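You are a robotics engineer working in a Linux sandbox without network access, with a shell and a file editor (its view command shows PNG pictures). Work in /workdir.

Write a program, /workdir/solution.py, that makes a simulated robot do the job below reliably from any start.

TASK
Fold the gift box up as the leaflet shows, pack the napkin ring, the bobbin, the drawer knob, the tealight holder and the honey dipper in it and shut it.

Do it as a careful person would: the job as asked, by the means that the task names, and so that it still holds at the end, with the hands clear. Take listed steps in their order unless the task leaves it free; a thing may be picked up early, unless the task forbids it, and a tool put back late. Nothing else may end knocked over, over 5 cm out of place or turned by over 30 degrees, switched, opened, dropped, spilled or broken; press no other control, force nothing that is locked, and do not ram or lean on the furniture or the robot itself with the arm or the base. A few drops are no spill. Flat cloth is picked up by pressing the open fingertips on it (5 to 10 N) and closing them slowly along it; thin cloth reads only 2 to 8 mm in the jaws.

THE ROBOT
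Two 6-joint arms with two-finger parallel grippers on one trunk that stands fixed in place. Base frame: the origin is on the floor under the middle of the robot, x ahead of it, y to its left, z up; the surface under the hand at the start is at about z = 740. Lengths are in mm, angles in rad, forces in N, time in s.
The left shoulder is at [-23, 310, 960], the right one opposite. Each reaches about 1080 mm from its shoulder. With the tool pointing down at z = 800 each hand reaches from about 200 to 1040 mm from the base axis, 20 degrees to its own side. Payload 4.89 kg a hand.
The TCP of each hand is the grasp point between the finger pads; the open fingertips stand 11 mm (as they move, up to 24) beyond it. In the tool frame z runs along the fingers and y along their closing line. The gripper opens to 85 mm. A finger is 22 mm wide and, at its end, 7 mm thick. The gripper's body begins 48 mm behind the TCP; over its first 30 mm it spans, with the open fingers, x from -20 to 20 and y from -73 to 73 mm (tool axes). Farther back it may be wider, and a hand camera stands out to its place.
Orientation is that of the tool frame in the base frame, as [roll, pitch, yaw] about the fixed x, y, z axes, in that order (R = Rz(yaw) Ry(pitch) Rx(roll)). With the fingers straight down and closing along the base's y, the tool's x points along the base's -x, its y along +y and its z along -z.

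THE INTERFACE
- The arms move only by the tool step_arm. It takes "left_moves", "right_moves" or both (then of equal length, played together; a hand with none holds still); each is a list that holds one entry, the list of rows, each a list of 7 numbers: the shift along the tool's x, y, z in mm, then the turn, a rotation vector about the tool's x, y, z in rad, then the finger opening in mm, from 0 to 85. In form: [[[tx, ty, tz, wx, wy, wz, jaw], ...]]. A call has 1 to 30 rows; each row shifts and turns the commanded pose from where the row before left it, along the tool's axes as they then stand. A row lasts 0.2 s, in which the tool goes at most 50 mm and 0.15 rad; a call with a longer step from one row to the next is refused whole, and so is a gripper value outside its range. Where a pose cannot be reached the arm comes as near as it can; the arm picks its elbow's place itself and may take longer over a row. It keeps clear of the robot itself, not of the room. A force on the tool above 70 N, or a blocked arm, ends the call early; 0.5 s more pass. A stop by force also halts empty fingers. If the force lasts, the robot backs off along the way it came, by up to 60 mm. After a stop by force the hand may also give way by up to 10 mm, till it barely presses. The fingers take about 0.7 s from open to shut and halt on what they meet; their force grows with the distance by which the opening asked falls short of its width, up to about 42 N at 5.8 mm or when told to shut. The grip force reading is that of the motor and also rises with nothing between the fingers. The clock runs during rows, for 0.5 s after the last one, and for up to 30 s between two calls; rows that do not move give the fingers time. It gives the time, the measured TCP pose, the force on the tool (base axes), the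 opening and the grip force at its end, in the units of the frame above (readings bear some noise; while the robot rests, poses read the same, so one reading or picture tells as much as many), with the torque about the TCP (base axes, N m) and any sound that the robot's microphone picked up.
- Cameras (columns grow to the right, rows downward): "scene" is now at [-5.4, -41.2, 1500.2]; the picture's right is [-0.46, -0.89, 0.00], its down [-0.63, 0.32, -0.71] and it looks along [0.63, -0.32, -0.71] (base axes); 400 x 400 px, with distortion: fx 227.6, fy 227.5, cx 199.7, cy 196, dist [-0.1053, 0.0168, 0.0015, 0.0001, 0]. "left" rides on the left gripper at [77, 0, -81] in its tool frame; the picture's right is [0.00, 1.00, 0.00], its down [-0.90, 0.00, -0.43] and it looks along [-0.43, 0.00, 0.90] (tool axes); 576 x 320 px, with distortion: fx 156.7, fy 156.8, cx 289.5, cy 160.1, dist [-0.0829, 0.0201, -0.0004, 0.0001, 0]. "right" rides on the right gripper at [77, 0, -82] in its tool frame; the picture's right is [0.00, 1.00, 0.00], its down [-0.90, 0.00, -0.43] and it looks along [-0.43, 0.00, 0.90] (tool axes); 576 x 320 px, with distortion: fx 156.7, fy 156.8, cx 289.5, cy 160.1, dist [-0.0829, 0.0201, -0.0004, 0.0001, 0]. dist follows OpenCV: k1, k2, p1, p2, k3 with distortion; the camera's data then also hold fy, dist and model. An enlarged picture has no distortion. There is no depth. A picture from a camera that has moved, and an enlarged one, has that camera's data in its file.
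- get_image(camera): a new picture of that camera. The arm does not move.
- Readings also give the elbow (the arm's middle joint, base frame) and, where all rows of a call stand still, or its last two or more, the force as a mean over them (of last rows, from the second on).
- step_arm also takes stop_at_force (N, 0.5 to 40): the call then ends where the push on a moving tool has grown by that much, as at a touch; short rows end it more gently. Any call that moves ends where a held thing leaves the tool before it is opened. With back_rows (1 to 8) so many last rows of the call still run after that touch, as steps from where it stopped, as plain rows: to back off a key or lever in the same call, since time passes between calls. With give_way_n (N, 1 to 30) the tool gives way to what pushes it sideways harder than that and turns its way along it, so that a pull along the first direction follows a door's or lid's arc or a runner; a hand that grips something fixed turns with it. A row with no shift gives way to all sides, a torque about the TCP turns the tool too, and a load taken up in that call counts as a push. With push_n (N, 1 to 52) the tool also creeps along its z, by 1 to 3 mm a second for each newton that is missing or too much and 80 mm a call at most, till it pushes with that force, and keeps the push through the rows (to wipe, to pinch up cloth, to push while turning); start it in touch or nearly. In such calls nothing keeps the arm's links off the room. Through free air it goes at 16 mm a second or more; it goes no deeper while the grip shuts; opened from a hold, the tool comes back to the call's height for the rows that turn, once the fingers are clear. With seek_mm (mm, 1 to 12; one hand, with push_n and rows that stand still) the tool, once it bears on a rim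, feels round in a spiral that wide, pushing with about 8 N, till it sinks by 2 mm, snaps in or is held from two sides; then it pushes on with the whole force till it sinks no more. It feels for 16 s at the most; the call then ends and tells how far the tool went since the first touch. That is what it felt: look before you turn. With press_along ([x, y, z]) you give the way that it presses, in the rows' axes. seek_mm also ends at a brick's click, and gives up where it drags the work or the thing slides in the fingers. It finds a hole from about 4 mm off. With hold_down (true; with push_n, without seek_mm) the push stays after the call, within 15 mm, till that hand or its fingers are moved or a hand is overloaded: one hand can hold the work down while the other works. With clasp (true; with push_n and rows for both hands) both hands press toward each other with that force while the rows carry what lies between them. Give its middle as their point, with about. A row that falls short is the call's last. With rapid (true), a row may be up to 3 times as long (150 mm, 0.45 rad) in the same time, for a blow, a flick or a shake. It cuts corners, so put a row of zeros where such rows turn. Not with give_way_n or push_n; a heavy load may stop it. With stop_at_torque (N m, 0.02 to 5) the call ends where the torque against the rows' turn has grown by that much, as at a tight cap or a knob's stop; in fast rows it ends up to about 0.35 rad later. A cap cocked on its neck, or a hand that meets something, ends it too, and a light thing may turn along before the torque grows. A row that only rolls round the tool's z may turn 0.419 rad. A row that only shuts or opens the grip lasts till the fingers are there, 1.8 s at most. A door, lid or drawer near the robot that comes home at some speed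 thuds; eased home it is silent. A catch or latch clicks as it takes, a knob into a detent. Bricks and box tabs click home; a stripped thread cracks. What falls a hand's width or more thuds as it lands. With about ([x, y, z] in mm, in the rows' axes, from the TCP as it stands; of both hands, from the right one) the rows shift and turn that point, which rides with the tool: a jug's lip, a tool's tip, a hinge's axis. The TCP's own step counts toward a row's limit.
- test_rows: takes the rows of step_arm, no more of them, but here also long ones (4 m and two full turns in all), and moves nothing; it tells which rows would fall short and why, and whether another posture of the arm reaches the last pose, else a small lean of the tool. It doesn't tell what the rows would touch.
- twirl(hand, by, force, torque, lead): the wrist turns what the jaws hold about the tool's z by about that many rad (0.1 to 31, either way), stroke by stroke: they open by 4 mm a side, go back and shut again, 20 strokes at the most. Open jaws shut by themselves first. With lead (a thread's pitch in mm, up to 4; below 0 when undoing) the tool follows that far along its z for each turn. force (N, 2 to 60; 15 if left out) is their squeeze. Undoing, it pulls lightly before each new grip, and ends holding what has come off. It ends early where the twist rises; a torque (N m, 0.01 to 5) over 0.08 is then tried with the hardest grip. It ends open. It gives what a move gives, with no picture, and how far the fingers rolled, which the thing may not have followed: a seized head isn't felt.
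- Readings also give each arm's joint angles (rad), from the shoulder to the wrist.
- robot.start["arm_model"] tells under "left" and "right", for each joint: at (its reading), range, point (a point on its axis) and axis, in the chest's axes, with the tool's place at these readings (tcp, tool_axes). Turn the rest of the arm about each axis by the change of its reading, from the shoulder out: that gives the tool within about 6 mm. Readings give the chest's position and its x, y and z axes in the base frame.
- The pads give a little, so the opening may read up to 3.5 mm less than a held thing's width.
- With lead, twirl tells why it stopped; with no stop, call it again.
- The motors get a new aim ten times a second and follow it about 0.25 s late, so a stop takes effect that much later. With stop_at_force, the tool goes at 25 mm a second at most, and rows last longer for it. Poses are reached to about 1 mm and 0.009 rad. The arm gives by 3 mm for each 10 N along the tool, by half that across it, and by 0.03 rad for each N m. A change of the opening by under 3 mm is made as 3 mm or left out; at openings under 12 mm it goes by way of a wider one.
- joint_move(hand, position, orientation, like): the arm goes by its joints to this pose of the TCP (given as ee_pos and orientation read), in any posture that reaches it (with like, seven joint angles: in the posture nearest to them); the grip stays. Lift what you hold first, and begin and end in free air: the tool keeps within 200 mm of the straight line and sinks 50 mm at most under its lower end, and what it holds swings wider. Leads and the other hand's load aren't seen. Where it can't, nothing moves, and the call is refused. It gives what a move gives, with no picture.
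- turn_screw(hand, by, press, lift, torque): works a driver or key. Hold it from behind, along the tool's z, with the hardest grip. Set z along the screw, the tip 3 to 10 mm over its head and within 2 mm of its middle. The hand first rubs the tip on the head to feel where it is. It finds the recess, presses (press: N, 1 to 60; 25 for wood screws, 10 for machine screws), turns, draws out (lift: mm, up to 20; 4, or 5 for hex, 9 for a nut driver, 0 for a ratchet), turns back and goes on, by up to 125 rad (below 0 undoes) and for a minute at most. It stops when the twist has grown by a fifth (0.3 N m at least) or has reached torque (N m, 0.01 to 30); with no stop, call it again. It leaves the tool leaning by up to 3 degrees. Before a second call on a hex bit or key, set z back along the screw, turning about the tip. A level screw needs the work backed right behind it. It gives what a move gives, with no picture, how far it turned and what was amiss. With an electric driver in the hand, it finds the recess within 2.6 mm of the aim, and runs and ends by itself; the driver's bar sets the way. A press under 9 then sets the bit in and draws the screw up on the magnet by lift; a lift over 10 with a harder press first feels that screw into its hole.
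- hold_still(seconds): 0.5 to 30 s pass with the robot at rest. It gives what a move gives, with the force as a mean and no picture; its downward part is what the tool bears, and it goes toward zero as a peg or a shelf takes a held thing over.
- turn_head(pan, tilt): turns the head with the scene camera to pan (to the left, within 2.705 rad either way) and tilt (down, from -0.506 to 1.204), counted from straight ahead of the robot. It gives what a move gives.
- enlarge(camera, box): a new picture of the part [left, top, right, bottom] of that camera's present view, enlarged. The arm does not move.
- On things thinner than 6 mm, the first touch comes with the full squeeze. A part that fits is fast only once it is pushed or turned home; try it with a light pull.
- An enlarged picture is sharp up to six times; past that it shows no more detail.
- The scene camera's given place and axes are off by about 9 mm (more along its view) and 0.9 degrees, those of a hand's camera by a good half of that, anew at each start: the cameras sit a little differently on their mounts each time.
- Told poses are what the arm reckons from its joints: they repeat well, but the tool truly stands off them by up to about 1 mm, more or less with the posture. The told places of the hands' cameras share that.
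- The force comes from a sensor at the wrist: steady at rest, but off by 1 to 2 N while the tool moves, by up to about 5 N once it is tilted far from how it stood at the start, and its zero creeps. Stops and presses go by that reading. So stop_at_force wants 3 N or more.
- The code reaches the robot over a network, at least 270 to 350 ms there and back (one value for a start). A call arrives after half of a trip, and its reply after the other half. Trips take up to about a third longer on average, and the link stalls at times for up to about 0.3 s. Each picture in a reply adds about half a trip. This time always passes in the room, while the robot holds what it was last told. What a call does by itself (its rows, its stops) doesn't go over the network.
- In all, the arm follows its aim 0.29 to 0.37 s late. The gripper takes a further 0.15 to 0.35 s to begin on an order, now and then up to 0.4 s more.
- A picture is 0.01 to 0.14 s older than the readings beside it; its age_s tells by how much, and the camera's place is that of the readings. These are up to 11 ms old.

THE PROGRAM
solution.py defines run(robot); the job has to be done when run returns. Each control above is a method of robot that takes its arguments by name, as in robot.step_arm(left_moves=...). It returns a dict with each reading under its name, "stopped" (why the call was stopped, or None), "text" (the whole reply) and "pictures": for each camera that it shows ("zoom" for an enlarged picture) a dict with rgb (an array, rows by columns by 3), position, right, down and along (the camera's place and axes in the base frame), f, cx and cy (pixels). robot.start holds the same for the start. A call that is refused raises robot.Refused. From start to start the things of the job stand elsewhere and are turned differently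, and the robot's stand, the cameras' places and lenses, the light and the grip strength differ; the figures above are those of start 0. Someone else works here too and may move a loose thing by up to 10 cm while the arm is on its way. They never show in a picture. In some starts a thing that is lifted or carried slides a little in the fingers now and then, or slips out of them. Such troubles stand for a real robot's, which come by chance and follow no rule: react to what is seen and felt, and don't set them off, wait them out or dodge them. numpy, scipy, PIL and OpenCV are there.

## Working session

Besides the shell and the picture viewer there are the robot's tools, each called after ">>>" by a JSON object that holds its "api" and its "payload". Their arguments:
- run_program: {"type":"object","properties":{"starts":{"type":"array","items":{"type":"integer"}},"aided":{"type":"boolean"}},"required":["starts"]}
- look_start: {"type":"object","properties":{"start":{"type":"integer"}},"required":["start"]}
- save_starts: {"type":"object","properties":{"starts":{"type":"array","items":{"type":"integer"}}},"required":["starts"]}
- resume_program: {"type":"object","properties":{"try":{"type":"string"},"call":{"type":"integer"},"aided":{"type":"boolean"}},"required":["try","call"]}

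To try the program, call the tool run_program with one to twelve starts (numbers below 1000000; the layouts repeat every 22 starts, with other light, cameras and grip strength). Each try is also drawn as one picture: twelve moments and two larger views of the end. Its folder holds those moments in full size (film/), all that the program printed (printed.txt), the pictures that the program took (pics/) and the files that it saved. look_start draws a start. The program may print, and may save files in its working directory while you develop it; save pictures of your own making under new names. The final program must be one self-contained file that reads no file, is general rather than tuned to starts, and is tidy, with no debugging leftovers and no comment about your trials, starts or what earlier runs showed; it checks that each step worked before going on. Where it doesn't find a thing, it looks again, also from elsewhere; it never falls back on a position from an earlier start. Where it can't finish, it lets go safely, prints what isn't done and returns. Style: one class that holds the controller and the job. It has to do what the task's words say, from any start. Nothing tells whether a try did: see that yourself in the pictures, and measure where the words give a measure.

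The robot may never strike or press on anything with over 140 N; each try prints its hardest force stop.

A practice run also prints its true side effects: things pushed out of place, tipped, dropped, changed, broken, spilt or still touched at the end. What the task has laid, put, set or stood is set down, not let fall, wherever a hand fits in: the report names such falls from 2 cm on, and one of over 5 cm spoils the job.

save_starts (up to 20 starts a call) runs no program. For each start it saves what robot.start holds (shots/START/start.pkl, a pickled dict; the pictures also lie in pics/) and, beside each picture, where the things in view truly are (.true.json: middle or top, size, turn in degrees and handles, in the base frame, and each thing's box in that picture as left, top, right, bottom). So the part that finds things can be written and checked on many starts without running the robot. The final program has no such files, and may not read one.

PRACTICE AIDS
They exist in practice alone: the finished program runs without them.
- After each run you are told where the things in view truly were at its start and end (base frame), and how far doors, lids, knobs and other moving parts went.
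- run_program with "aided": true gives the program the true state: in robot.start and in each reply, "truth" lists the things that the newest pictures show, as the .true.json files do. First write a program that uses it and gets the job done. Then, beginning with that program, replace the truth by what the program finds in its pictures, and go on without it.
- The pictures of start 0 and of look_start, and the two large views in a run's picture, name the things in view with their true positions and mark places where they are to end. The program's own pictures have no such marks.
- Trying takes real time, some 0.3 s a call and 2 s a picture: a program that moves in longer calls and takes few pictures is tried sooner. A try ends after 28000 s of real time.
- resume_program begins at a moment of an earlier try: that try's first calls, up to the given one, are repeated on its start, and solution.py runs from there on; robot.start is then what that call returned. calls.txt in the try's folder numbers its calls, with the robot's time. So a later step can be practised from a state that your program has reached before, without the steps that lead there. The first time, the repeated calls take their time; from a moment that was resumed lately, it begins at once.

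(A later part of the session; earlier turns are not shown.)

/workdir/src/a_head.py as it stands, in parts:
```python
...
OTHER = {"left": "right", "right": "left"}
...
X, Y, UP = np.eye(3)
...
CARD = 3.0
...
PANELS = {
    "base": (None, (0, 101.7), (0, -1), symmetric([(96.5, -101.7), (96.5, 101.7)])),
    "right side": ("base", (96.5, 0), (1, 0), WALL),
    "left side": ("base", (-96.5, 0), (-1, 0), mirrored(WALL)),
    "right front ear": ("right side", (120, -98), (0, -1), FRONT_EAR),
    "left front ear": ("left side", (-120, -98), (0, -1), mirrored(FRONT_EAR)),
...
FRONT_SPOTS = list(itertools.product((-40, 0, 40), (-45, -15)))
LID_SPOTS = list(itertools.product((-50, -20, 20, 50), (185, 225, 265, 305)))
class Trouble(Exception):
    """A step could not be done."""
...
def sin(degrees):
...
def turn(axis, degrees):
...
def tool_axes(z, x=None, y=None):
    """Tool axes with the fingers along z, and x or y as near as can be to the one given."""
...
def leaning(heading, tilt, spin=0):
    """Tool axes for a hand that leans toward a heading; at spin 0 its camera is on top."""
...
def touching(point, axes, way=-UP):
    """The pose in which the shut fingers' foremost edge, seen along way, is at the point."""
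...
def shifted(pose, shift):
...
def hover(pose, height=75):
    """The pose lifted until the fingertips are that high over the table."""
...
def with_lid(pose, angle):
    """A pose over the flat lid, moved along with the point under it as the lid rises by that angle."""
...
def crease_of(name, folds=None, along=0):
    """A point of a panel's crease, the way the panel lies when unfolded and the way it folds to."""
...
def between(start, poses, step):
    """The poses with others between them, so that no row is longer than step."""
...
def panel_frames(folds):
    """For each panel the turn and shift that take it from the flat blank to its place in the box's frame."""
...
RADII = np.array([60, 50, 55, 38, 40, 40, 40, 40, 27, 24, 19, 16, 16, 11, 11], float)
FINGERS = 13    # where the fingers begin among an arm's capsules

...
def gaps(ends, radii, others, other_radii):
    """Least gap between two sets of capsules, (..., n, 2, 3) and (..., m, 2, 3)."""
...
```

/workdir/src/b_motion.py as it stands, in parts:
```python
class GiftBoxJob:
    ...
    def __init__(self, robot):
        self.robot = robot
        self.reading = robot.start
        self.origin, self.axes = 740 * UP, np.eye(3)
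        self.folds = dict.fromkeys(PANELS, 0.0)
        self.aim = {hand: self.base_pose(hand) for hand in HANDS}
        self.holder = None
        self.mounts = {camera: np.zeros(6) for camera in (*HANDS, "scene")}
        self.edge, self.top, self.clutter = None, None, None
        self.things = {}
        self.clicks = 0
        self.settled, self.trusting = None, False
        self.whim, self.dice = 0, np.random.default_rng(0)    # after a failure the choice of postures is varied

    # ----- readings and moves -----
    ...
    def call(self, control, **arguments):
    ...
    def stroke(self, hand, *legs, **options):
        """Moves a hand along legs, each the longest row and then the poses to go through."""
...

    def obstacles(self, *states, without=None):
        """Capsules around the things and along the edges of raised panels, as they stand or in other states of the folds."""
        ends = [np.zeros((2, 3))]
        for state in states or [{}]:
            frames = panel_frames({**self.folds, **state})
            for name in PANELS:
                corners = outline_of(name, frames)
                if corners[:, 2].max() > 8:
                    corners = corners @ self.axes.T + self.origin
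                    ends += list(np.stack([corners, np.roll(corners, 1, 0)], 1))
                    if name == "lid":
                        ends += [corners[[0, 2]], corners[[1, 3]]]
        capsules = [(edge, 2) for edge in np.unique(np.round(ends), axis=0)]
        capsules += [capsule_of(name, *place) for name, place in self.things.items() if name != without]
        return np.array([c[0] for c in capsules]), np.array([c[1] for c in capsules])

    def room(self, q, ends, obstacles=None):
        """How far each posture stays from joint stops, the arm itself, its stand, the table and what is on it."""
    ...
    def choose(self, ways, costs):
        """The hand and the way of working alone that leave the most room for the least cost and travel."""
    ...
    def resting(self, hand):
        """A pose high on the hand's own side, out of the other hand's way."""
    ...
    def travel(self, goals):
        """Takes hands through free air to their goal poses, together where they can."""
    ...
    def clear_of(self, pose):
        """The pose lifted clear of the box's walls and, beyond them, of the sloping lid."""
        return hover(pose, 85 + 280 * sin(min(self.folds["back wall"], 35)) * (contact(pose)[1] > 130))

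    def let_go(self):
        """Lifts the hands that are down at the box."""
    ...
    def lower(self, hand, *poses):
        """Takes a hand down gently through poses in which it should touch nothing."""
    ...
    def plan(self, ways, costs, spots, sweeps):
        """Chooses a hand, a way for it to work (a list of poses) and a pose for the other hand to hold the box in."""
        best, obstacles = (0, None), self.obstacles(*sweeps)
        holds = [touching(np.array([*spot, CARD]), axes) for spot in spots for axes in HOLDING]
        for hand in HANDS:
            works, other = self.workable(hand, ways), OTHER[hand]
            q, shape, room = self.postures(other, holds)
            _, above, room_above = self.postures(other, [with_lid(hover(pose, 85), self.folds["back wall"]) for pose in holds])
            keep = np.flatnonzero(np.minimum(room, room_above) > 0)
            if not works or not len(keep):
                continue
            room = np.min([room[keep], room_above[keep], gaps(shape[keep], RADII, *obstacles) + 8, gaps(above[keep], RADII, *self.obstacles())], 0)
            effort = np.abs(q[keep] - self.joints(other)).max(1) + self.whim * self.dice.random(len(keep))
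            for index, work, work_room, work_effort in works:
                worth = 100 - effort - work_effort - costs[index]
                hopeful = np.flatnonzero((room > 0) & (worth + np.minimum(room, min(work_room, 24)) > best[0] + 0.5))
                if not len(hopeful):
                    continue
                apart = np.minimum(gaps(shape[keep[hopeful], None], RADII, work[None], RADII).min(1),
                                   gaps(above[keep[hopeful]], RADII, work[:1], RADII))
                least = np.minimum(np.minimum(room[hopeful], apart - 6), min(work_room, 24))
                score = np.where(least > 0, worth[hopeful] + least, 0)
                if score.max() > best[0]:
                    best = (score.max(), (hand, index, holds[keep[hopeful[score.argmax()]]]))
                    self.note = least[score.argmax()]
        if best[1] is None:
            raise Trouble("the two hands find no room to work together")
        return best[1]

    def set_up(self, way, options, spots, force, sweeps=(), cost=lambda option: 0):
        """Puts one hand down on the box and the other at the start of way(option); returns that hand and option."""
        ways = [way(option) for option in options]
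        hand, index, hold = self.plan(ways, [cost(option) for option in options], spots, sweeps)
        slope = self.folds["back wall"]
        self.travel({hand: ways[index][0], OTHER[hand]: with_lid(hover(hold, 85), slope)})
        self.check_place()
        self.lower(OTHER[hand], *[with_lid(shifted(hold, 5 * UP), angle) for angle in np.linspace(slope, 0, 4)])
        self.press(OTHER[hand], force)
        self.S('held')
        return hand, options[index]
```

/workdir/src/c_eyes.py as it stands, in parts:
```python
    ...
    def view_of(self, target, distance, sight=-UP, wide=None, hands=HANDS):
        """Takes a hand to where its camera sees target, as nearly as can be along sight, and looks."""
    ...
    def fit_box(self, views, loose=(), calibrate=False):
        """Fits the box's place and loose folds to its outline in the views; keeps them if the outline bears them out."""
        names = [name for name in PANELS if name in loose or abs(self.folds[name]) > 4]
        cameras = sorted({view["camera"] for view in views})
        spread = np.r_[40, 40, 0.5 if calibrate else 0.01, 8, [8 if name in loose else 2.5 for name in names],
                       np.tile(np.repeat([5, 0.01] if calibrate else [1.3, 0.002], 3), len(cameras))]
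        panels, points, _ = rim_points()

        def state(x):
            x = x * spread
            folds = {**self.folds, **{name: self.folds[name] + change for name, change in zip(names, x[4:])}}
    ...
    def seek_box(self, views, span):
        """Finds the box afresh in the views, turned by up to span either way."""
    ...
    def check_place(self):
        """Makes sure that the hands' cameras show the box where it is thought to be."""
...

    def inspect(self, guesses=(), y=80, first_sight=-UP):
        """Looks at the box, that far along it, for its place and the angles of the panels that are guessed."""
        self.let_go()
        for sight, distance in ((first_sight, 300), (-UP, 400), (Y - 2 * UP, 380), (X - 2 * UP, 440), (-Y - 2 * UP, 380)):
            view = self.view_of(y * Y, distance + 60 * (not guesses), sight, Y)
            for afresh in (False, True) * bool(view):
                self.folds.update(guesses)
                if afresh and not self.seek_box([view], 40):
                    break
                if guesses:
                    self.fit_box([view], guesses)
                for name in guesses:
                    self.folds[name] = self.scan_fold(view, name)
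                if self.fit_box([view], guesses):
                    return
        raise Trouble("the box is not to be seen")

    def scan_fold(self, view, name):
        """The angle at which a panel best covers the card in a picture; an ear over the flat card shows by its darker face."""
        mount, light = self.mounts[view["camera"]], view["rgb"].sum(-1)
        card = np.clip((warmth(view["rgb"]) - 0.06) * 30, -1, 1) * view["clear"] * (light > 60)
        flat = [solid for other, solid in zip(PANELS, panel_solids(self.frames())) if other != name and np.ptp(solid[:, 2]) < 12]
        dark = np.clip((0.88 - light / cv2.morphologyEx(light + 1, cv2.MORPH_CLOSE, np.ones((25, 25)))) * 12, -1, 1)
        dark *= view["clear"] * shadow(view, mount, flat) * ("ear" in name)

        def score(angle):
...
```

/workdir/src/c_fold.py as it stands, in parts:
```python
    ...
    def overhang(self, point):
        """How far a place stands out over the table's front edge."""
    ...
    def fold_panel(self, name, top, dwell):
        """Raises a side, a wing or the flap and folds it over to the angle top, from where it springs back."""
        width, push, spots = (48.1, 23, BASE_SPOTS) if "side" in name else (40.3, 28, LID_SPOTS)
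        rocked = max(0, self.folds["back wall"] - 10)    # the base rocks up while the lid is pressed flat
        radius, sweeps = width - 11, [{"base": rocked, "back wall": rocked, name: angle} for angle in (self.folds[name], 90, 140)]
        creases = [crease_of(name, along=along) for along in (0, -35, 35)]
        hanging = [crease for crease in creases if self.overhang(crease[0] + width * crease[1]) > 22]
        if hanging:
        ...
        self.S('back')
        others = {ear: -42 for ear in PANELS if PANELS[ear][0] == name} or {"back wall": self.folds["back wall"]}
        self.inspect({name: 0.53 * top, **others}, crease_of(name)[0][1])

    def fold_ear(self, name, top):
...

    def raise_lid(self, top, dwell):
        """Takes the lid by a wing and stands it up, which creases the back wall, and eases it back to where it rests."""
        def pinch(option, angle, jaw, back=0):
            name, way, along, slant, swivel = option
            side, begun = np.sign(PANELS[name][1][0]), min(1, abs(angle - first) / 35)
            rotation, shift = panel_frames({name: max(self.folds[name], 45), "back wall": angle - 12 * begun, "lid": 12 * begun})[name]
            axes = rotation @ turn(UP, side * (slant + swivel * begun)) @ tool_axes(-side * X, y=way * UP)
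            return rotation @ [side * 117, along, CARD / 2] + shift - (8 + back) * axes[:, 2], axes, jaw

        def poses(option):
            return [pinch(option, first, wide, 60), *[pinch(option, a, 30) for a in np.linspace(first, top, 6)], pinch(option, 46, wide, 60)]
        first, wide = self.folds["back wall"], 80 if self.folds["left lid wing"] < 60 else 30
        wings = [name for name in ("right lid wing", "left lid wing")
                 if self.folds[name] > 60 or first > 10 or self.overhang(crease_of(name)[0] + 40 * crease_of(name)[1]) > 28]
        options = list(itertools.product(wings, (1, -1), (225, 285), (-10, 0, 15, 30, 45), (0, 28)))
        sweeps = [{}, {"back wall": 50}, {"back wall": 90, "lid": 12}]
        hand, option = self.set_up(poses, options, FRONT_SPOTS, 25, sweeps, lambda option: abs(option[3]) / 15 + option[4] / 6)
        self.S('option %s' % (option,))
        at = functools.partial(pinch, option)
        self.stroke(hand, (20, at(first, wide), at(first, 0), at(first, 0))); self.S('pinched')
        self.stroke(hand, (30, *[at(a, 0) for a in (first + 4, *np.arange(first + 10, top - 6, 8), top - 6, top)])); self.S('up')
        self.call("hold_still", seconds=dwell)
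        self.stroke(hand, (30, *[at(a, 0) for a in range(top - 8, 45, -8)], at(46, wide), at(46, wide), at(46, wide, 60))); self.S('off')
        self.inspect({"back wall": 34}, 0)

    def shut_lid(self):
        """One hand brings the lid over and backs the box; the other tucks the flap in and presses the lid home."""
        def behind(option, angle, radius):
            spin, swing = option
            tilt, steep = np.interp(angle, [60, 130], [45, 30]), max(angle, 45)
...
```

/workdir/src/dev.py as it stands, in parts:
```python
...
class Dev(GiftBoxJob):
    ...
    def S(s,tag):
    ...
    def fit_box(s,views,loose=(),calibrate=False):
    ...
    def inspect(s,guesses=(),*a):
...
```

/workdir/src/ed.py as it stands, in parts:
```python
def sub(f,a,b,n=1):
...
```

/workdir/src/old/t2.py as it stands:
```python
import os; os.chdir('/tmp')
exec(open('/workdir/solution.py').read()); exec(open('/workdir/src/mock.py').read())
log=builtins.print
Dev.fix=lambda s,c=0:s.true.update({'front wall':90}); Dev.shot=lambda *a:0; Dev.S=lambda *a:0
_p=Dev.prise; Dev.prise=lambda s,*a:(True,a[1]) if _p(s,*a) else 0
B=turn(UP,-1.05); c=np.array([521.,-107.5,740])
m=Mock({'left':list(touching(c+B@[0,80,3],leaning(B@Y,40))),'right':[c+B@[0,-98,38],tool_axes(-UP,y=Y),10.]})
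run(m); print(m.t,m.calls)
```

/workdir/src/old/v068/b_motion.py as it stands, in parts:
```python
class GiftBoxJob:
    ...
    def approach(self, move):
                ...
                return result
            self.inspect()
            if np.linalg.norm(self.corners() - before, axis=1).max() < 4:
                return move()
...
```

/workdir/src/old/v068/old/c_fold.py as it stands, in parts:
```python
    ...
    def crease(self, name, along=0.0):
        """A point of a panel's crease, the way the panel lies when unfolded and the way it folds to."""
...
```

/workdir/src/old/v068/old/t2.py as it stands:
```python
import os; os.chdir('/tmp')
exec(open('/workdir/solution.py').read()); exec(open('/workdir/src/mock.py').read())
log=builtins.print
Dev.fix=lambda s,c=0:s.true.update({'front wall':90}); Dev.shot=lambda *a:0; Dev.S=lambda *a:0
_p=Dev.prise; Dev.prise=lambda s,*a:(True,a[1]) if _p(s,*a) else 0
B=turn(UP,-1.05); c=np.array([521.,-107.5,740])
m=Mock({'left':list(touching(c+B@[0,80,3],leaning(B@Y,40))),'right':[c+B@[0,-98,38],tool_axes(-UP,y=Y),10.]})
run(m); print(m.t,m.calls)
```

```bash
cd /workdir; cat src/e_job.py src/dev.py src/x27.py src/go.sh; cat my/lg.sh my/sum.sh; cat my/t17.py
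```

```text
    # ----- the job -----

    def find_all(self):
        self.survey()
        return True

    def fold(self, name):
        """Makes one of the folds, unless it is made; returns whether the panel stands as it should."""
        top, dwell, least = FOLDS[name]
        if self.folds[name] < least:
            if self.settled is None or self.shift_from(self.settled) > 25:
                self.place_blank()
            self.clear_way()
            if name == "front wall":
                self.fold_front_wall()
            elif name == "back wall":
                self.raise_lid(top, dwell)
            elif "ear" in name:
                self.fold_ear(name, top)
            else:
                self.fold_panel(name, top, dwell)
        return self.folds[name] >= least

    def shut(self):
        """Shuts the box once all the things are seen in it; returns whether it is shut."""
        if self.folds["lid"] < 30:
            view = self.peer()
            for name in THINGS:
                if name not in self.things or self.refind(name, [view]) == np.inf:
                    self.find_things([name])
            if not all([self.pack(name) for name in THINGS]):
                return False
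            self.inspect({"back wall": self.folds["back wall"]}, 0)
            if not self.fold("back wall"):
                return False
        if self.folds["back wall"] + self.folds["lid"] < 174:
            self.clear_way()
            self.shut_lid()
        return self.folds["back wall"] + self.folds["lid"] >= 174

    def release(self):
        """Sets down what a hand holds, opens the fingers that are on the card and lifts both hands off the box."""
        for hand in HANDS:
            self.resync(hand)
            if self.is_holding(hand):
                self.stroke(hand, (5, shifted(self.aimed(hand), (20 - self.pose(hand)[0][2]) * UP)), stop_at_force=4)
            if self.reading[hand + "_opening"] > 1.5:
                self.play({hand: [(*self.aimed(hand)[:2], min(85, self.reading[hand + "_opening"] + 45))] * 5})
        self.let_go()

    def achieve(self, step, panel=None):
        """Repeats a step until it has worked; after trouble it lets go and looks at the box and the panel afresh."""
        trouble = None
        for tries in range(7):
            try:
                if trouble:
                    self.release()
                if trouble and self.edge:
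                    before = self.corners()
                    self.inspect({panel: self.folds[panel]} if panel else {}, crease_of(panel)[0][1] if panel else 0)
                    self.trusting = isinstance(trouble, Astray) and self.shift_from(before) < 4
                    if tries in (2, 4) and not self.trusting:
                        self.place_blank()
                trouble, self.whim = None, 2.5 * tries
                if step():
                    return True
                self.S('NOT YET')
            except (Trouble, ValueError, self.robot.Refused) as error:
                trouble = error
                print(f"Trying again: {error}.")
        return False

    def steps(self):
        """What has to be done, in its order: a description, the step, and the panel that it moves."""
        steps = [("find the blank and the things", self.find_all, None)]
        steps += [(f"fold the {name}", functools.partial(self.fold, name), name) for name in (*FOLDS, "back wall")]
        steps += [(f"pack the {name}", functools.partial(self.pack, name), None) for name in THINGS]
        return steps + [("shut the lid", self.shut, "lid")]

    def run(self):
        steps = self.steps()
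        while steps and self.achieve(*steps[0][1:]):
            steps.pop(0)
        try:
            self.release()
            self.travel({hand: self.resting(hand) for hand in HANDS})
        except (Trouble, self.robot.Refused) as error:
            print(f"The hands stay where they are: {error}.")
        print("Not done: " + "; ".join(step[0] for step in steps) if steps else "The box is folded, packed and shut.")
import builtins, pickle, time, traceback, os
np.set_printoptions(precision=1,suppress=True,linewidth=220,legacy='1.25')
_LOG=open('log.txt','w')
def log(*a): builtins.print(*a,file=_LOG,flush=True)
SHORT={n:''.join(w[0] for w in n.split()).upper() if ' ' in n else n for n in PANELS}
SHORT.update({'lid flap':'flap','right lid wing':'RW','left lid wing':'LW'})
PIV={'left side':(-96.5,0),'right side':(96.5,0),'back wall':(0,101.7),'front wall':(0,-101.7),'lid':(0,149.6),'lid flap':(0,342.6),'left lid wing':(-92,246.5),'right lid wing':(92,246.5),'wall top':(0,-149.5),'inner wall':(0,-156.2)}
STATE=('origin','axes','folds','aim','holder','mounts','edge','top','clutter','things','clicks','true','settled')
CHEAT=False; TAB=True
class Dev(GiftBoxJob):
    ncall=0; note=0; nview=0
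    def __init__(s,robot):
        s.truth={}; s.true={}; s.tp=None; s.shown={}; super().__init__(robot); s.take(robot.start)
    def take(s,r):
        T={t['name']:t for t in r.get('truth') or []}; s.truth.update(T)
        for t in T.values():
            if 'now' in t: s.true[t['name'][9:]]=t['now']
        if 'gift box' in T:
            g=T['gift box']; F=panel_frames(s.true); P=[(0,0)]; Q=[g['centre'][:2]]
            for n,p in PIV.items():
                if 'gift box '+n in T: R,t=F[n]; P.append((R@[*p,1.5]+t)[:2]); Q.append(T['gift box '+n]['pivot'][:2])
            P=np.array(P,float);Q=np.array(Q,float); a=g['yaw']
            if len(P)>=4:
                p=P-P.mean(0);q=Q-Q.mean(0); a=np.degrees(np.arctan2((p[:,0]*q[:,1]-p[:,1]*q[:,0]).sum(),(p*q).sum()))
            B=turn(UP,a); s.tp=np.r_[Q.mean(0)-B[:2,:2]@P.mean(0),740],a,g['tilt']
    def call(s,control,**a):
        r=super().call(control,**a); s.take(r); s.ncall+=1
        ex=[l[:300] for l in r['text'].split('\n') if l and not l.startswith(('left_','right_','chest','head','time_s','left joints','right joints'))]
        ex=[l for l in ex if 'the force on the tool changed' not in l or 'heard' in l]
        ex=[l for l in ex if not l.startswith('stops so far')]
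        if ex and control in('step_arm','hold_still'): log('   !',r.get('time_s'),*ex)
        return r
    def look(s,camera):
        v=super().look(camera); v['id']=s.ncall
        pickle.dump({'view':{**v,'rgb':v['rgb'].round().astype('u1'),'clear':np.packbits(v['clear'])},'true':dict(s.true),'tp':s.tp,'truth':dict(s.truth),**{k:getattr(s,k) for k in ('origin','axes','folds','mounts','things')}},open('v%03d.pkl'%s.ncall,'wb'))
        return v
    def off(s):
        return 'd%s %.1f'%(((s.tp[0]-s.origin)@s.axes)[:2],wrapped(s.tp[1]-heading_of(s.axes[:,0])))+(' tilt%d'%s.tp[2] if s.tp[2] else '') if s.tp else ''
    def S(s,tag):
        o=['%-8s'%tag,'#%d'%s.ncall,s.reading['time_s']]
        for h in HANDS:
            if h==s.holder: o+=['hold%.0f'%s.force(h)[2]]
            elif s.pose(h)[0][2]<260: o+=[h[0].upper(),s.pose(h)[0],'F',s.force(h).round().astype(int),'j%.0f'%s.reading[h+'_opening']]
        o+=[s.off(),' '.join('%s=%.0f'%(SHORT[k],v) for k,v in s.true.items() if abs(v-s.shown.get(k,0))>1.5)]
        if s.true.get('wall top',0)+s.true.get('inner wall',0)>130 and TAB:
            R,t=panel_frames(s.true)['inner wall']
            if not s.true.get('right lid wing',0)>20: o+=['tab',(R@[0,-204.9,1.5]+t)[1:]+[101.7,0]]
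        s.shown.update({k:v for k,v in s.true.items() if abs(v-s.shown.get(k,0))>1.5})
        log(*o)
    def fit_box(s,views,loose=(),calibrate=False):
        ok=super().fit_box(views,loose,calibrate)
        log('   fit',[v['id'] for v in views],'ok' if ok else 'FAILED',*s.note[:2],s.off(),*['%s %.0f(%.0f)+-%.1f'%(SHORT[n],s.folds[n],s.true.get(n,-999),d) for n,d in zip(loose,s.note[2])],'|',*['%s %.0f(%.0f)'%(SHORT[n],s.folds[n],v) for n,v in s.true.items() if abs(v-s.folds[n])>4 and n not in loose])
        return ok
    def plan(s,*a,**k):
        t=time.process_time(); r=super().plan(*a,**k)
        d='keep'
        if r[2]:
            z=r[2][1][:,2]; d='spot %s az %.0f tilt %.0f'%(contact(r[2])[:2],heading_of(-z)%360,np.degrees(np.arccos(-z[2])))
        log('plan',r[0],r[1],d,'room %.0f'%s.note,'cpu %.1f'%(time.process_time()-t)); return r
    def find_things(s,names,views=()):
        super().find_things(names,views); log('   found',*[(n[:6],(s.things[n][0]-s.truth[n]['centre'])[:2]) for n in names if n in s.truth])
    def inspect(s,guesses=(),*a):
        super().inspect(guesses,*a)
        bad={n:v for n,v in s.true.items() if abs(v-s.folds[n])>10 and n in guesses}
        if bad: log('   WRONG',{n:(round(s.folds[n]),v) for n,v in bad.items()})
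    def mark(s,label):
        log('== %s  #%d t=%.0f cpu=%.0f'%(label,s.ncall,s.reading['time_s'],time.process_time()))
        pickle.dump({k:getattr(s,k) for k in STATE}|{'top':None if s.top is None else np.packbits(s.top),'clutter':None if s.top is None else s.clutter.clip(-300,300).astype('i2')},open('s%03d.pkl'%s.ncall,'wb'))
    def restore(s,blob):
        import base64,zlib
        s.__dict__.update(pickle.loads(zlib.decompress(base64.b64decode(blob)))); s.shown=dict(s.true)
        if s.top is not None: s.top=np.unpackbits(s.top)[:s.clutter.size].reshape(s.clutter.shape)>0; s.clutter=s.clutter.astype('f4')
def print(*a): log('PRINT',*a); builtins.print(*a)
def run(robot):
    extra='left_ee_pos' not in robot.start
    if extra: robot.start=robot.hold_still(seconds=0.5)
    s=Dev(robot)
    global FROM
    if FROM: _,n,FROM,blob=min(BLOBS,key=lambda b:abs(b[0]-robot.start['time_s'])); s.restore(blob); s.ncall=n+extra
    if FROM and s.settled is None: s.settled=s.corners()
    def marked(label,f):
        def g(): s.mark(label); return f()
        return g
    all_=[(d.replace('fold the ','').replace('pack the ','').replace(' the lid','').replace('find the blank and the things','survey'),f,p) for d,f,p in s.steps()]
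    L=[a[0] for a in all_]; alias={'front':'front wall'}
    part=[(l,marked(l,f),p) for l,f,p in all_[L.index(alias.get(FROM,FROM)) if FROM else 0:L.index(alias.get(UNTIL,UNTIL))+1 if UNTIL else None]]
    s.steps=lambda: list(part)
    try:
        s.run(); s.mark('end'); s.call('get_image',camera='scene'); s.shown={}; s.S('final')
    except BaseException: log(traceback.format_exc())
#!/bin/bash
# go.sh xfile [run,run.. label] [until]: builds solution.py; with runs+label it resumes from that mark
cd /workdir/src
python3 - "$@" <<'PY'
import sys,re,zlib,base64
a=sys.argv[1:]+[None]*4
x,runs,label,until=a[:4]
o='FROM=None;UNTIL=%r\n'%(until or None)
if runs and runs!='-':
    o='FROM=%r;UNTIL=%r;BLOBS=[]\n'%(label,until or None)
    for run in runs.split(','):
        run,*at=run.split('#')
        m=[l for l in open('/workdir/runs/%s/log.txt'%run) if l.startswith('== ') and ('  #%s '%at[0] in l if at else l.startswith('== %s  '%label))][-1]
        n=int(re.search(r'#(\d+)',m)[1]); t=int(re.search(r't=(\d+)',m)[1])
        o+='BLOBS.append((%d,%d,%r,%r))\n'%(t,n,m[3:].split('  ')[0],base64.b64encode(zlib.compress(open('/workdir/runs/%s/s%03d.pkl'%(run,n),'rb').read())))
        print('resume',run,'call',n,'t',t)
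open('/tmp/opt.py','w').write(o)
PY
./mk.sh /tmp/opt.py $1
#!/bin/bash
# lg.sh run from [to]: short log
sed -n "/^== $2/,/^== ${3:-NEVER}/p" /workdir/runs/$1/log.txt | sed -E 's/stops so far: [0-9]+, the hardest at [0-9]+ N//; s/ \(the readings are from.*//; s/ \[[0-9. ]+\] d\[/ d[/; s/  +/ /g; s/\[ /[/g' | grep -vE '^ *[~^]*$|^ ! [0-9.]+ *$' | grep -vE "${X:-NEVER}" | cut -c1-${W:-170}
#!/bin/bash
# sum.sh runprefix: digest of each try
for d in /workdir/runs/$1*; do echo "## $(basename $d)"; grep -E '^== |PRINT|WRONG|NOT YET|Traceback|Error|passed its|heard|^final|^stopped|FAILED|left the tool' $d/log.txt | sed -E 's/stops so far: [0-9]+, the hardest at [0-9]+ N//; s/ \(the readings are from.*//; s/; the commanded.*//; s/  +/ /g; s/^== ([a-z ]+) #([0-9]+) t=.*/=\1#\2/' | python3 -c "
import sys
last=None
for l in sys.stdin:
    l=l.rstrip()
    if l.startswith('='): last=l; continue
    if 'click, click' in l or 'fit [' in l and 'FAILED' in l and '$F'=='' : continue
    print((last or '   ')+' '+l[:${W:-170}]); last=None
"; done
exec(open('/workdir/my/t2.py').read().split("if __name__")[0])
s=state('075_start1',214); s.whim=0; s.dice=np.random.default_rng(0)
d=pickle.load(open('/workdir/runs/075_start1/s214.pkl','rb'))
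def su(way,options,spots,force,sweeps=(),cost=None):
    ways=[way(o) for o in options]; h,i,hold=s.plan(ways,[cost(o) for o in options],spots,sweeps); print(h,options[i],hold[0],s.note)
    q,sh,_=s.postures(OTHER[h],[hold]); w=s.postures(h,ways[i])[1]
    print('arms',gaps(sh,RADII,w,RADII))
    for a in range(0,103,8):
        o=s.obstacles({'back wall':a-12*min(1,a/35),'lid':12*min(1,a/35)}); print(a,[round(float(gaps(sh[:,k:k+1],RADII[k:k+1],*o)[0])) for k in range(1,8)])
    raise SystemExit
s.set_up=su; s.raise_lid(102,3)
```

```bash
cd /workdir; W=230 my/lg.sh 075_start1 "back wall" "honey"; cat my/t2.py | head -40; cat my/dry.py
```

```text
== back wall #214 t=540 cpu=3
plan right 21 spot [0. -45.] az 340 tilt 35 room 18 cpu 0.9
 fit [216, 217] ok [(139, 151), (220, 226)] d[-3. -1.1] -0.2 | LS 80(90)
held #219 554.3 hold25 R [-158. 213.3 67.3] F [-4 2 -1] j81 d[-2.9 -2.9] -0.2 tab [7.4 0.5]
option ('left lid wing', -1, 225, -10, 28) #219 554.3 hold25 R [-158. 213.3 67.3] F [-4 2 -1] j81 d[-2.9 -2.9] -0.2 tab [7.4 0.5]
pinched #220 557.7 hold24 R [-115.1 225.2 28.3] F [-4 5 4] j7 d[1.3 -4.3] -2.3 LW=33 tab [7.4 0.5]
 ! 561.4 the left forearm leant on something, up to 7 N
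up #221 561.4 hold26 R [-117.5 64.4 124.7] F [-11 6 6] j3 d[-1.4 -24.4] 6.9 LW=47 tab [7.4 0.5]
 ! 569.2 the left forearm leant on something, up to 14 N
off #223 569.2 hold25 R [-155.4 162.4 141.4] F [-4 3 -1] j80 d[0.3 -7.7] -0.8 LW=25 tab [7.4 0.5]
 fit [226] ok [(228, 246)] d[-3.4 -2.8] -0.2 BW 36(27)+-0.7 | LW 0(25) LS 80(90)
 fit [226] ok [(228, 246)] d[-3.4 -2.8] -0.2 BW 36(27)+-0.7 | LW 0(25) LS 80(90)
== right lid wing #226 t=576 cpu=4
plan left 1 spot [-50. 185.] az 200 tilt 35 room 24 cpu 0.6
 fit [228, 229] ok [(217, 245), (112, 174)] d[-2.7 -0.6] -0.3 | BW 36(27) lid 0(12) LW 0(25) LS 80(90)
held #231 591.5 hold29 d[-3.4 11.6] -0.4 tilt30 BW=25 lid=5 flap=3 tab [7.4 0.5]
floor -0.9 #233 596.4 L [151.3 249.3 25.6] F [0 1 1] j0 hold46 d[-3.3 11.5] -0.4 tilt30 tab [7.4 0.5]
push #235 599.7 L [139.4 251.4 28. ] F [31 5 1] j0 hold47 d[-3. 12.] -0.2 tilt30 RW=3 tab [7.4 0.5]
t45 #236 601.8 L [129.2 251.8 53.5] F [23 5 12] j0 hold46 d[-2.9 12.1] -0.1 tilt30 RW=44
rest #237 603.5 L [144.4 250.4 26.2] F [0 1 1] j0 hold46 d[-2.9 12.1] -0.1 tilt30 RW=19 tab [7.4 0.5]
top #238 609.3 L [64.7 249.7 33.2] F [10 2 12] j0 hold45 d[-2.7 12.2] -0.1 tilt30 RW=172
back #240 614.1 L [116.3 250.3 114.4] F [1 1 1] j0 hold46 d[-2.7 12.2] -0.1 tilt30 RW=97
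 fit [244] ok [(298, 354)] d[-3.1 -1.7] -0.1 RW 101(97)+-1.4 BW 31(24)+-0.4 | lid 0(8) LW 0(25) LS 80(90)
 fit [244] ok [(295, 352)] d[-3. -1.7] -0.1 RW 102(97)+-1.4 BW 31(24)+-0.4 | lid 0(8) LW 0(25) LS 80(90)
== lid flap #244 t=625 cpu=5
plan left 1 spot [-50. 185.] az 220 tilt 25 room 24 cpu 0.5
 fit [246, 247] ok [(63, 103), (153, 234)] d[-2. -2.3] -0.3 | BW 31(24) lid 0(8) RW 102(97) LW 0(25) LS 80(90)
held #249 640.7 L [-0.7 400.9 252.2] F [1 1 1] j0 hold33 d[-3.3 11.2] -0.1 tilt28 
floor -0.9 #251 645.9 L [-0.6 401.6 25.6] F [1 2 1] j0 hold46 d[-3.3 11.2] -0.1 tilt28 
push #253 649.0 L [1.4 391.8 25.6] F [2 28 3] j0 hold47 d[-3.7 10.6] -0.3 tilt28 
t45 #254 651.1 L [1.3 380.9 52.4] F [-1 20 13] j0 hold46 d[-3.6 10.3] -0.3 tilt28 flap=45
rest #255 652.9 L [-0.4 398.1 26.4] F [0 1 1] j0 hold47 d[-3.3 10.1] -0.3 tilt28 flap=16
top #256 657.7 L [0. 334.8 48.2] F [-1 4 3] j0 hold47 d[-3.2 10.2] -0.3 tilt28 flap=132
back #257 660.0 L [0.2 372.2 114.2] F [1 1 0] j0 hold47 d[-3.2 10.2] -0.3 tilt28 flap=67
 fit [261] ok [(144, 165)] d[-1.4 -4. ] -0.1 flap 69(67)+-2.2 BW 31(23)+-0.5 | lid 0(9) RW 102(97) LW 0(25) LS 80(90)
 fit [261] ok [(178, 201)] d[-1.1 -4.5] -0.1 flap 103(67)+-7.2 BW 31(23)+-0.5 | lid 0(9) RW 102(97) LW 0(25) LS 80(90)
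 WRONG {'lid flap': (103, 67.2)}
== left lid wing #261 t=671 cpu=6
plan right 4 spot [20. 265.] az 40 tilt 25 room 24 cpu 2.5
 fit [263, 264] FAILED [(267, 330), (133, 279)] d[-1.2 -4.5] -0.1 | BW 31(23) lid 0(9) RW 102(97) LW 0(25) LS 80(90) flap 103(67)
PRINT Trying again: the box is not where it was.
 fit [267] ok [(203, 295)] d[-2.6 -10. ] 0.1 LW 7(25)+-7.1 | BW 31(23) lid 0(9) RW 102(97) LS 80(90) flap 103(67)
 fit [267] ok [(212, 301)] d[-2.6 -9.5] 0.3 LW 35(25)+-4.7 | BW 31(23) lid 0(9) RW 102(97) LS 80(90) flap 103(67)
 WRONG {'left lid wing': (35, 24.7)}
== left lid wing #267 t=687 cpu=9
plan right 4 spot [20. 225.] az 20 tilt 25 room 24 cpu 3.0
 fit [269, 270] ok [(258, 341), (176, 282)] d[-1.6 -1.7] -0.3 | BW 31(23) lid 0(9) RW 102(97) LW 35(25) LS 80(90) flap 103(67)
PRINT Trying again: the box is not where it was.
 fit [273] ok [(208, 298)] d[-2.7 -7.7] 0.2 LW 34(25)+-3.8 | BW 31(23) lid 0(9) RW 102(97) LS 80(90) flap 103(67)
 fit [273] ok [(204, 292)] d[-2.8 -7.7] 0.2 LW 32(25)+-3.9 | BW 31(23) lid 0(9) RW 102(97) LS 80(90) flap 103(67)
== left lid wing #273 t=704 cpu=13
plan right 16 spot [20. 185.] az 0 tilt 35 room 24 cpu 2.9
held #276 719.7 hold41 R [-172.6 209.1 253.3] F [-3 1 -1] j0 d[-3. 4.2] 0.1 tilt27 BW=23
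top #278 728.4 hold44 R [-67.6 214.4 35. ] F [-5 4 3] j0 d[-3. 4.2] 0.1 tilt27 LW=172
back #280 733.9 hold45 R [-130.7 210.3 116. ] F [-3 2 -1] j0 d[-2.9 4.1] 0.1 tilt27 LW=96
 fit [284] ok [(227, 320)] d[-2.5 -10.3] 0.1 LW 97(96)+-1.2 BW 29(22)+-0.5 | lid 0(8) RW 102(97) LS 80(90) flap 103(67)
 fit [284] ok [(226, 321)] d[-2.4 -10.3] 0.1 LW 97(96)+-1.2 BW 29(22)+-0.5 | lid 0(8) RW 102(97) LS 80(90) flap 103(67)
== back wall #284 t=744 cpu=16
== honey dipper #284 t=744 cpu=16
import sys,pickle,numpy as np,cv2
G={}
exec(''.join(open('/workdir/src/'+f).read() for f in ('a_head.py','a_see.py','b_motion.py','c_eyes.py','c_fold.py','d_move.py')),G)
globals().update(G)
np.set_printoptions(precision=1,suppress=True,linewidth=200)
def state(run,n):
    s=GiftBoxJob.__new__(GiftBoxJob); s.__dict__.update(pickle.load(open('/workdir/runs/%s/s%03d.pkl'%(run,n),'rb')))
    s.top=np.unpackbits(s.top)[:s.clutter.size].reshape(s.clutter.shape)>0; s.clutter=s.clutter.astype('f4'); s.S=lambda *a:None
    s.reading={}
    for h in HANDS: s.reading.update({h+'_ee_pos':s.aim[h][0],h+'_orientation':Rotation.from_matrix(s.aim[h][1]).as_euler('xyz'),h+'_opening':85})
    return s
def chart(s,zone=None,out='/workdir/my/a.png'):
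    im=np.dstack([s.top*90]*3).astype('u1'); im[s.clutter<0]=(0,0,120)
    if zone is not None: im[zone>0]=(60,110,60)
    im[footprint(s.folds,s.origin,s.axes)>0]=(80,140,190); im=cv2.resize(im,None,fx=2,fy=2)
    for n,p in s.things.items():
        e,r=capsule_of(n,*p); a,b=np.round(2*cell_of(e)).astype(int).tolist(); cv2.line(im,a,b,(255,255,255),int(r)); cv2.putText(im,n[:3],a,0,.5,(0,255,255))
    cv2.imwrite(out,im[:,100:900])
if __name__=='__main__':
    s=state('068_start3',18); s.things=pickle.load(open('/workdir/runs/068_start3/v040.pkl','rb'))['things']
    moves=s.blank_moves(); places=[(s.origin,s.axes)]+[p for m in moves for p in m[2]]; zone=np.max([footprint({},*p) for p in places],0)
    chart(s,zone); print(s.things)
    def carry(name,places):
        P=places(); print(name,len(P),[(s.origin+s.axes@p[0])[:2] for p in P[::6]]); print(s.plan_carry(name,P))
    s.carry=carry; w=s.workable
    def wk(h,ways,o=None):
        r=w(h,ways,o); print(h,len(ways),len(r)); return r
    s.workable=wk; s.clear_zone(zone)
"""Dry run of the whole fold on a kinematic stand-in."""
import os,sys,time,builtins,traceback; os.chdir('/tmp')
exec(''.join(open('/workdir/src/%s.py'%f).read() for f in ('a_head','a_see','b_motion','c_eyes','c_fold','d_move','e_job')))
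exec(open('/workdir/src/mock.py').read())
class M(Mock):
    def hold_still(s,seconds): s.t+=seconds; return s.rep()
    def step_arm(s,left_moves=None,right_moves=None,**k):
        n=len((left_moves or right_moves)[0]); t=s.t
        for i in range(n):
            r=Mock.step_arm(s,left_moves and [left_moves[0][i:i+1]],right_moves and [right_moves[0][i:i+1]],**k)
            sh=[arm_shape(h,joints_for(h,[s.p[h]]),s.p[h][2])[2] for h in HANDS]
            s.worst=min(s.worst,gaps(sh[0],RADII,sh[1],RADII)[0])
            if r['stopped']: break
        s.t=t+.2*n+.9; return r
class F(GiftBoxJob):
    def S(s,*a): pass
    def look(s,c): return {'camera':c}
    def fit_box(s,*a,**k): return True
    def scan_fold(s,v,n): return s.folds[n]
    def prise(s,hand,crease,width,axes,push):
        at=functools.partial(beside,crease,axes); s.stroke(hand,(30,at(width+7,12),at(width+4,1))); return crease
    def roll_inner_wall(s,*a):
        st=s.stroke
        def stroke(*a,**k):
            if len(a[1])==3 and a[1][0]==1.5: s.clicks+=2
            return st(*a,**k)
        s.stroke=stroke
        try: return super().roll_inner_wall(*a)
        finally: del s.stroke
def feas(h0,off,x,y,yaw,steps=None):
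    s=F(M()); E=turn(UP,h0); s.edge=(E[:,0],off); s.origin=E@[off+x,y,740]; s.axes=turn(UP,h0+yaw)
    G=GRID@E[:2,:2]-[off,0]; m=(G[...,0]>400)&(G[...,1]>-330)&(G[...,1]<110); s.clutter=distance_from(m)-distance_from(~m)
    S=[(k,lambda n=n:s.fold_panel(n,176,0),{n:95}) for k,n in (('RS','right side'),('LS','left side'))]
    S+=[(k,lambda n=n:s.fold_ear(n,FOLDS[n][0]),{n:80}) for k,n in (('RF','right front ear'),('LF','left front ear'),('RB','right back ear'),('LB','left back ear'))]
    S+=[('FW',s.fold_front_wall,{'front wall':90,'wall top':90,'inner wall':90})]
    S+=[('UP',lambda:s.raise_lid(102,3),{'back wall':34})]
    S+=[(k,lambda n=n,t=t:s.fold_panel(n,t,0),{n:a}) for k,n,t,a in (('RW','right lid wing',180,95),('FL','lid flap',135,63),('LW','left lid wing',180,95))]
    S+=[('LO',lambda:0,{'back wall':18}),('UP2',lambda:s.raise_lid(102,3),{'back wall':34}),('SH',s.shut_lid,{}),('END',lambda:(s.release(),s.travel({h:s.resting(h) for h in HANDS})),{})]
    o=[]; s.inspect()
    for k,f,u in S:
        if steps is None or k in steps:
            s.robot.worst=99; s.note=0; t=time.process_time()
            try: f(); o.append('%s%2.0f/%2.0f'%(k,s.note,s.robot.worst)+('(%.0fs)'%(time.process_time()-t) if time.process_time()-t>4 else ''))
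            except (Trouble,AssertionError) as e:
                o.append('%s%2.0f[%s]'%(k,s.note,str(e)[:22])); s.holder=None
                for h in HANDS: s.robot.p[h]=list(s.to_base(s.resting(h)))
                s.reading=s.robot.rep(); s.aim={h:s.base_pose(h) for h in HANDS}
        s.folds.update(u)
    return ' '.join(o)
if __name__=='__main__':
    for a in eval(sys.argv[1]):
        t=time.time(); print(a,feas(*a),'%.0fs'%(time.time()-t),flush=True)
```

```bash
cd /workdir/src; mkdir -p old/v075; cp *.py old/v075/; cat > /tmp/e1.py <<'EOF'
from ed import *
# --- slope of the open lid, rocked state
sub('b_motion.py','''        self.settled, self.trusting = None, False
''','''        self.settled, self.trusting = None, False
        self.rocked = False    # whether the base may be up in the air, after the lid was held flat
''')
sub('b_motion.py','''    def obstacles(self, *states, without=None):
        """Capsules around the things and along the edges of raised panels, as they stand or in other states of the folds."""
        ends = [np.zeros((2, 3))]
        for state in states or [{}]:
''','''    def slope(self):
        """The angle at which the open lid stands, seen from the back wall's crease."""
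        return self.folds["back wall"] + 0.75 * self.folds["lid"]

    def lid_held_flat(self):
        """The folds while a hand presses the lid to the table, which rocks the base up."""
        return {"base": self.slope(), "back wall": self.slope(), "lid": 0}

    def obstacles(self, *states, without=None):
        """Capsules around the things and along the edges of raised panels, as they stand or in other states of the folds."""
        ends = [np.zeros((2, 3))]
        for state in states or [{}] + [self.lid_held_flat()] * self.rocked:
''')
sub('b_motion.py','''280 * sin(min(self.folds["back wall"], 35))''','''280 * sin(min(self.slope(), 40))''')
sub('b_motion.py','''with_lid(hover(pose, 85), self.folds["back wall"])''','''with_lid(hover(pose, 85), self.slope())''')
sub('b_motion.py','''            room = np.min([room[keep], room_above[keep], gaps(shape[keep], RADII, *obstacles) + 8, gaps(above[keep], RADII, *self.obstacles())], 0)
''','''            room = np.min([room[keep], room_above[keep], gaps(shape[keep], RADII + SLACK, *obstacles), gaps(above[keep], RADII, *self.obstacles())], 0)
''')
sub('a_head.py','''FINGERS = 13 ''','''SLACK = np.repeat([10, -8], [5, 10])    # added to the radii against a moving panel, which may swing wider than planned
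FINGERS = 13 ''')
sub('b_motion.py','''        slope = self.folds["back wall"]
        self.travel({hand: ways[index][0], OTHER[hand]: with_lid(hover(hold, 85), slope)})
        self.check_place()
        self.lower(OTHER[hand], *[with_lid(shifted(hold, 5 * UP), angle) for angle in np.linspace(slope, 0, 4)])
''','''        self.travel({hand: ways[index][0], OTHER[hand]: with_lid(hover(hold, 85), self.slope())})
        self.check_place()
        self.rocked = spots is LID_SPOTS
        self.lower(OTHER[hand], *[with_lid(shifted(hold, 5 * UP), angle) for angle in np.linspace(self.slope(), 0, 4)])
''')
# --- seeing
sub('c_eyes.py','''if name in loose or abs(self.folds[name]) > 4]''','''if name in loose or abs(self.folds[name]) > 4 or name == "lid" and self.slope() > 10]''')
between('c_eyes.py','    def inspect(','    def scan_fold','''    def inspect(self, guesses=(), y=80, first_sight=-UP):
        """Looks at the box, that far along it, for its place and the angles of the panels that are guessed."""
        self.let_go()
        self.folds.update(guesses)
        sloping = 10 < self.slope() < 70
        y, loose = min(y, 170), {*guesses, *("back wall", "lid") * sloping}
        for sight, distance in ((first_sight, 300), (-UP, 400), (Y - 2 * UP, 380), (X - 2 * UP, 440), (-Y - 2 * UP, 380)):
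            view = self.view_of(y * Y, distance + max(60 * (not guesses), 80 * sloping), sight, Y)
            if view and self.rocked and self.scan_fold(view, "base") > 0.5 * self.slope():
                self.press_base()
                continue
            self.rocked &= not view
            for afresh in (False, True) * bool(view):
                self.folds.update(guesses)
                if afresh and not self.seek_box([view], 40):
                    break
                if guesses:
                    self.fit_box([view], loose)
                for name in guesses:
                    self.folds[name] = self.scan_fold(view, name)
                if self.fit_box([view], loose):
                    return
        raise Trouble("the box is not to be seen")

''')
# --- folding
sub('c_fold.py','''        rocked = max(0, self.folds["back wall"] - 10)    # the base rocks up while the lid is pressed flat
        radius, sweeps = width - 11, [{"base": rocked, "back wall": rocked, name: angle} for angle in (self.folds[name], 90, 140)]
''','''        radius, sweeps = width - 11, [{**self.lid_held_flat(), name: angle} for angle in (self.folds[name], 90, 140)]
''')
sub('c_fold.py','''        others = {ear: -42 for ear in PANELS if PANELS[ear][0] == name} or {"back wall": self.folds["back wall"]}
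        self.inspect({name: 0.53 * top, **others}, crease_of(name)[0][1])
''','''        self.inspect({name: 0.53 * top, **{ear: -42 for ear in PANELS if PANELS[ear][0] == name}}, crease_of(name)[0][1])

    def press_base(self):
        """Brings the base back to the table when it has stayed rocked up."""
        options = list(itertools.product(range(0, 360, 30), (0, 15, 30), (0, 90, -90, 180)))
        ends = [touching(np.array([0, 20, 12]), leaning(*angles)) for angles in options]
        hand, index = self.choose([[hover(end, 190), end] for end in ends], [tilt / 5 for _, tilt, _ in options])
        self.travel({hand: hover(ends[index], 190), OTHER[hand]: self.resting(OTHER[hand])})
        self.stroke(hand, (30, hover(ends[index], 85)))
        self.lower(hand, ends[index])
        self.S('base pressed')
        self.stroke(hand, (30, hover(ends[index], 190)))
''')
between('c_fold.py','    def raise_lid(','    def shut_lid','''    def raise_lid(self, top, dwell):
        """Takes the lid by a wing and stands it up, which creases the back wall, and eases it back to where it rests."""
        def pinch(option, angle, jaw, back=0):
            name, way, along, slant, swivel = option
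            side, begun = np.sign(PANELS[name][1][0]), min(1, abs(angle - first) / 35)
            bent = self.folds["lid"] + begun * (12 - self.folds["lid"])
            rotation, shift = panel_frames({name: max(self.folds[name], 45), "back wall": angle - bent, "lid": bent})[name]
            axes = rotation @ turn(UP, side * (slant + swivel * begun)) @ tool_axes(-side * X, y=way * UP)
            return rotation @ [side * 117, along, CARD / 2] + shift - (8 + back) * axes[:, 2], axes, jaw

        def poses(option):
            return [pinch(option, first, wide, 60), *[pinch(option, a, 30) for a in np.linspace(first, top, 6)], pinch(option, 46, wide, 60)]
        first, flat = self.folds["back wall"] + self.folds["lid"], self.folds["left lid wing"] < 60
        wide = 80 if flat else 30
        wings = [name for name in ("right lid wing", "left lid wing")
                 if self.folds[name] > 60 or first > 10 or self.overhang(crease_of(name)[0] + 40 * crease_of(name)[1]) > 28]
        options = list(itertools.product(wings, (1, -1), (225, 285), (-10, 0, 15, 30, 45), (0, 28)))
        sweeps = [{}] + [{"back wall": 0.85 * angle, "lid": 0.15 * angle} for angle in np.linspace(40, top + 10, 7)]
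        hand, option = self.set_up(poses, options, FRONT_SPOTS, 25, sweeps, lambda option: abs(option[3]) / 15 + option[4] / 6)
        self.S('option %s' % (option,))
        at = functools.partial(pinch, option)
        self.stroke(hand, (20, *[at(first, jaw, -0.3 * min(jaw, 60) * flat) for jaw in np.linspace(wide, 0, 7)], at(first, 0))); self.S('pinched')
        self.stroke(hand, (30, *[at(a, 0) for a in (first + 4, *np.arange(first + 10, top - 6, 8), top - 6, top)])); self.S('up!')
        self.call("hold_still", seconds=dwell)
        self.stroke(hand, (30, *[at(a, 0) for a in range(top - 8, 45, -8)], at(46, wide), at(46, wide), at(46, wide, 60))); self.S('off')
        self.folds["lid"] = 8
        self.inspect({"back wall": 30, option[0]: max(self.folds[option[0]], 22)}, 100)

''')
sub('e_job.py','''        if self.folds[name] < least:
''','''        angle = self.slope if name == "back wall" else lambda: self.folds[name]
        if angle() < least:
''')
sub('e_job.py','''        return self.folds[name] >= least''','''        return angle() >= least''')
sub('e_job.py','''            self.inspect({"back wall": self.folds["back wall"]}, 0)
''','''            self.inspect()
''')
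sub('dev.py','''    def S(s,tag):
''','''    def S(s,tag):
        if tag.endswith('!'): s.call('get_image',camera='scene')
''')
sub('dev.py',"'clicks','true','settled')","'clicks','true','settled','rocked')")
EOF
PYTHONPATH=. python3 /tmp/e1.py; sed -i "s/def scan_fold(s,v,n): return s.folds\[n\]/def scan_fold(s,v,n): return s.folds[n]/" ../my/dry.py; cd ../my; timeout 560 python3 dry.py "[(h,o,88,a,0,['UP','RW','FL','LW','LO','UP2']) for h,o,a in ((0,465,-135),(45,520,-234),(45,572,-234),(45,622,-234))]"
```

```text
(0, 465, 88, -135, 0, ['UP', 'RW', 'FL', 'LW', 'LO', 'UP2']) UP19/39 RW24/29 FL24/39 LW24/48 LO 0/99 UP224/17 14s
(45, 520, 88, -234, 0, ['UP', 'RW', 'FL', 'LW', 'LO', 'UP2']) UP21/31 RW24/38 FL24[('right', array([0.851] LW24[('right', array([ 0.84] LO 0/99 UP213/20 10s
(45, 572, 88, -234, 0, ['UP', 'RW', 'FL', 'LW', 'LO', 'UP2']) UP21/48 RW24/38 FL24/53 LW24/32 LO 0/99 UP224/33 9s
(45, 622, 88, -234, 0, ['UP', 'RW', 'FL', 'LW', 'LO', 'UP2']) UP12/31 RW24/37 FL24/50 LW24/50 LO 0/99 UP224/37 8s
```

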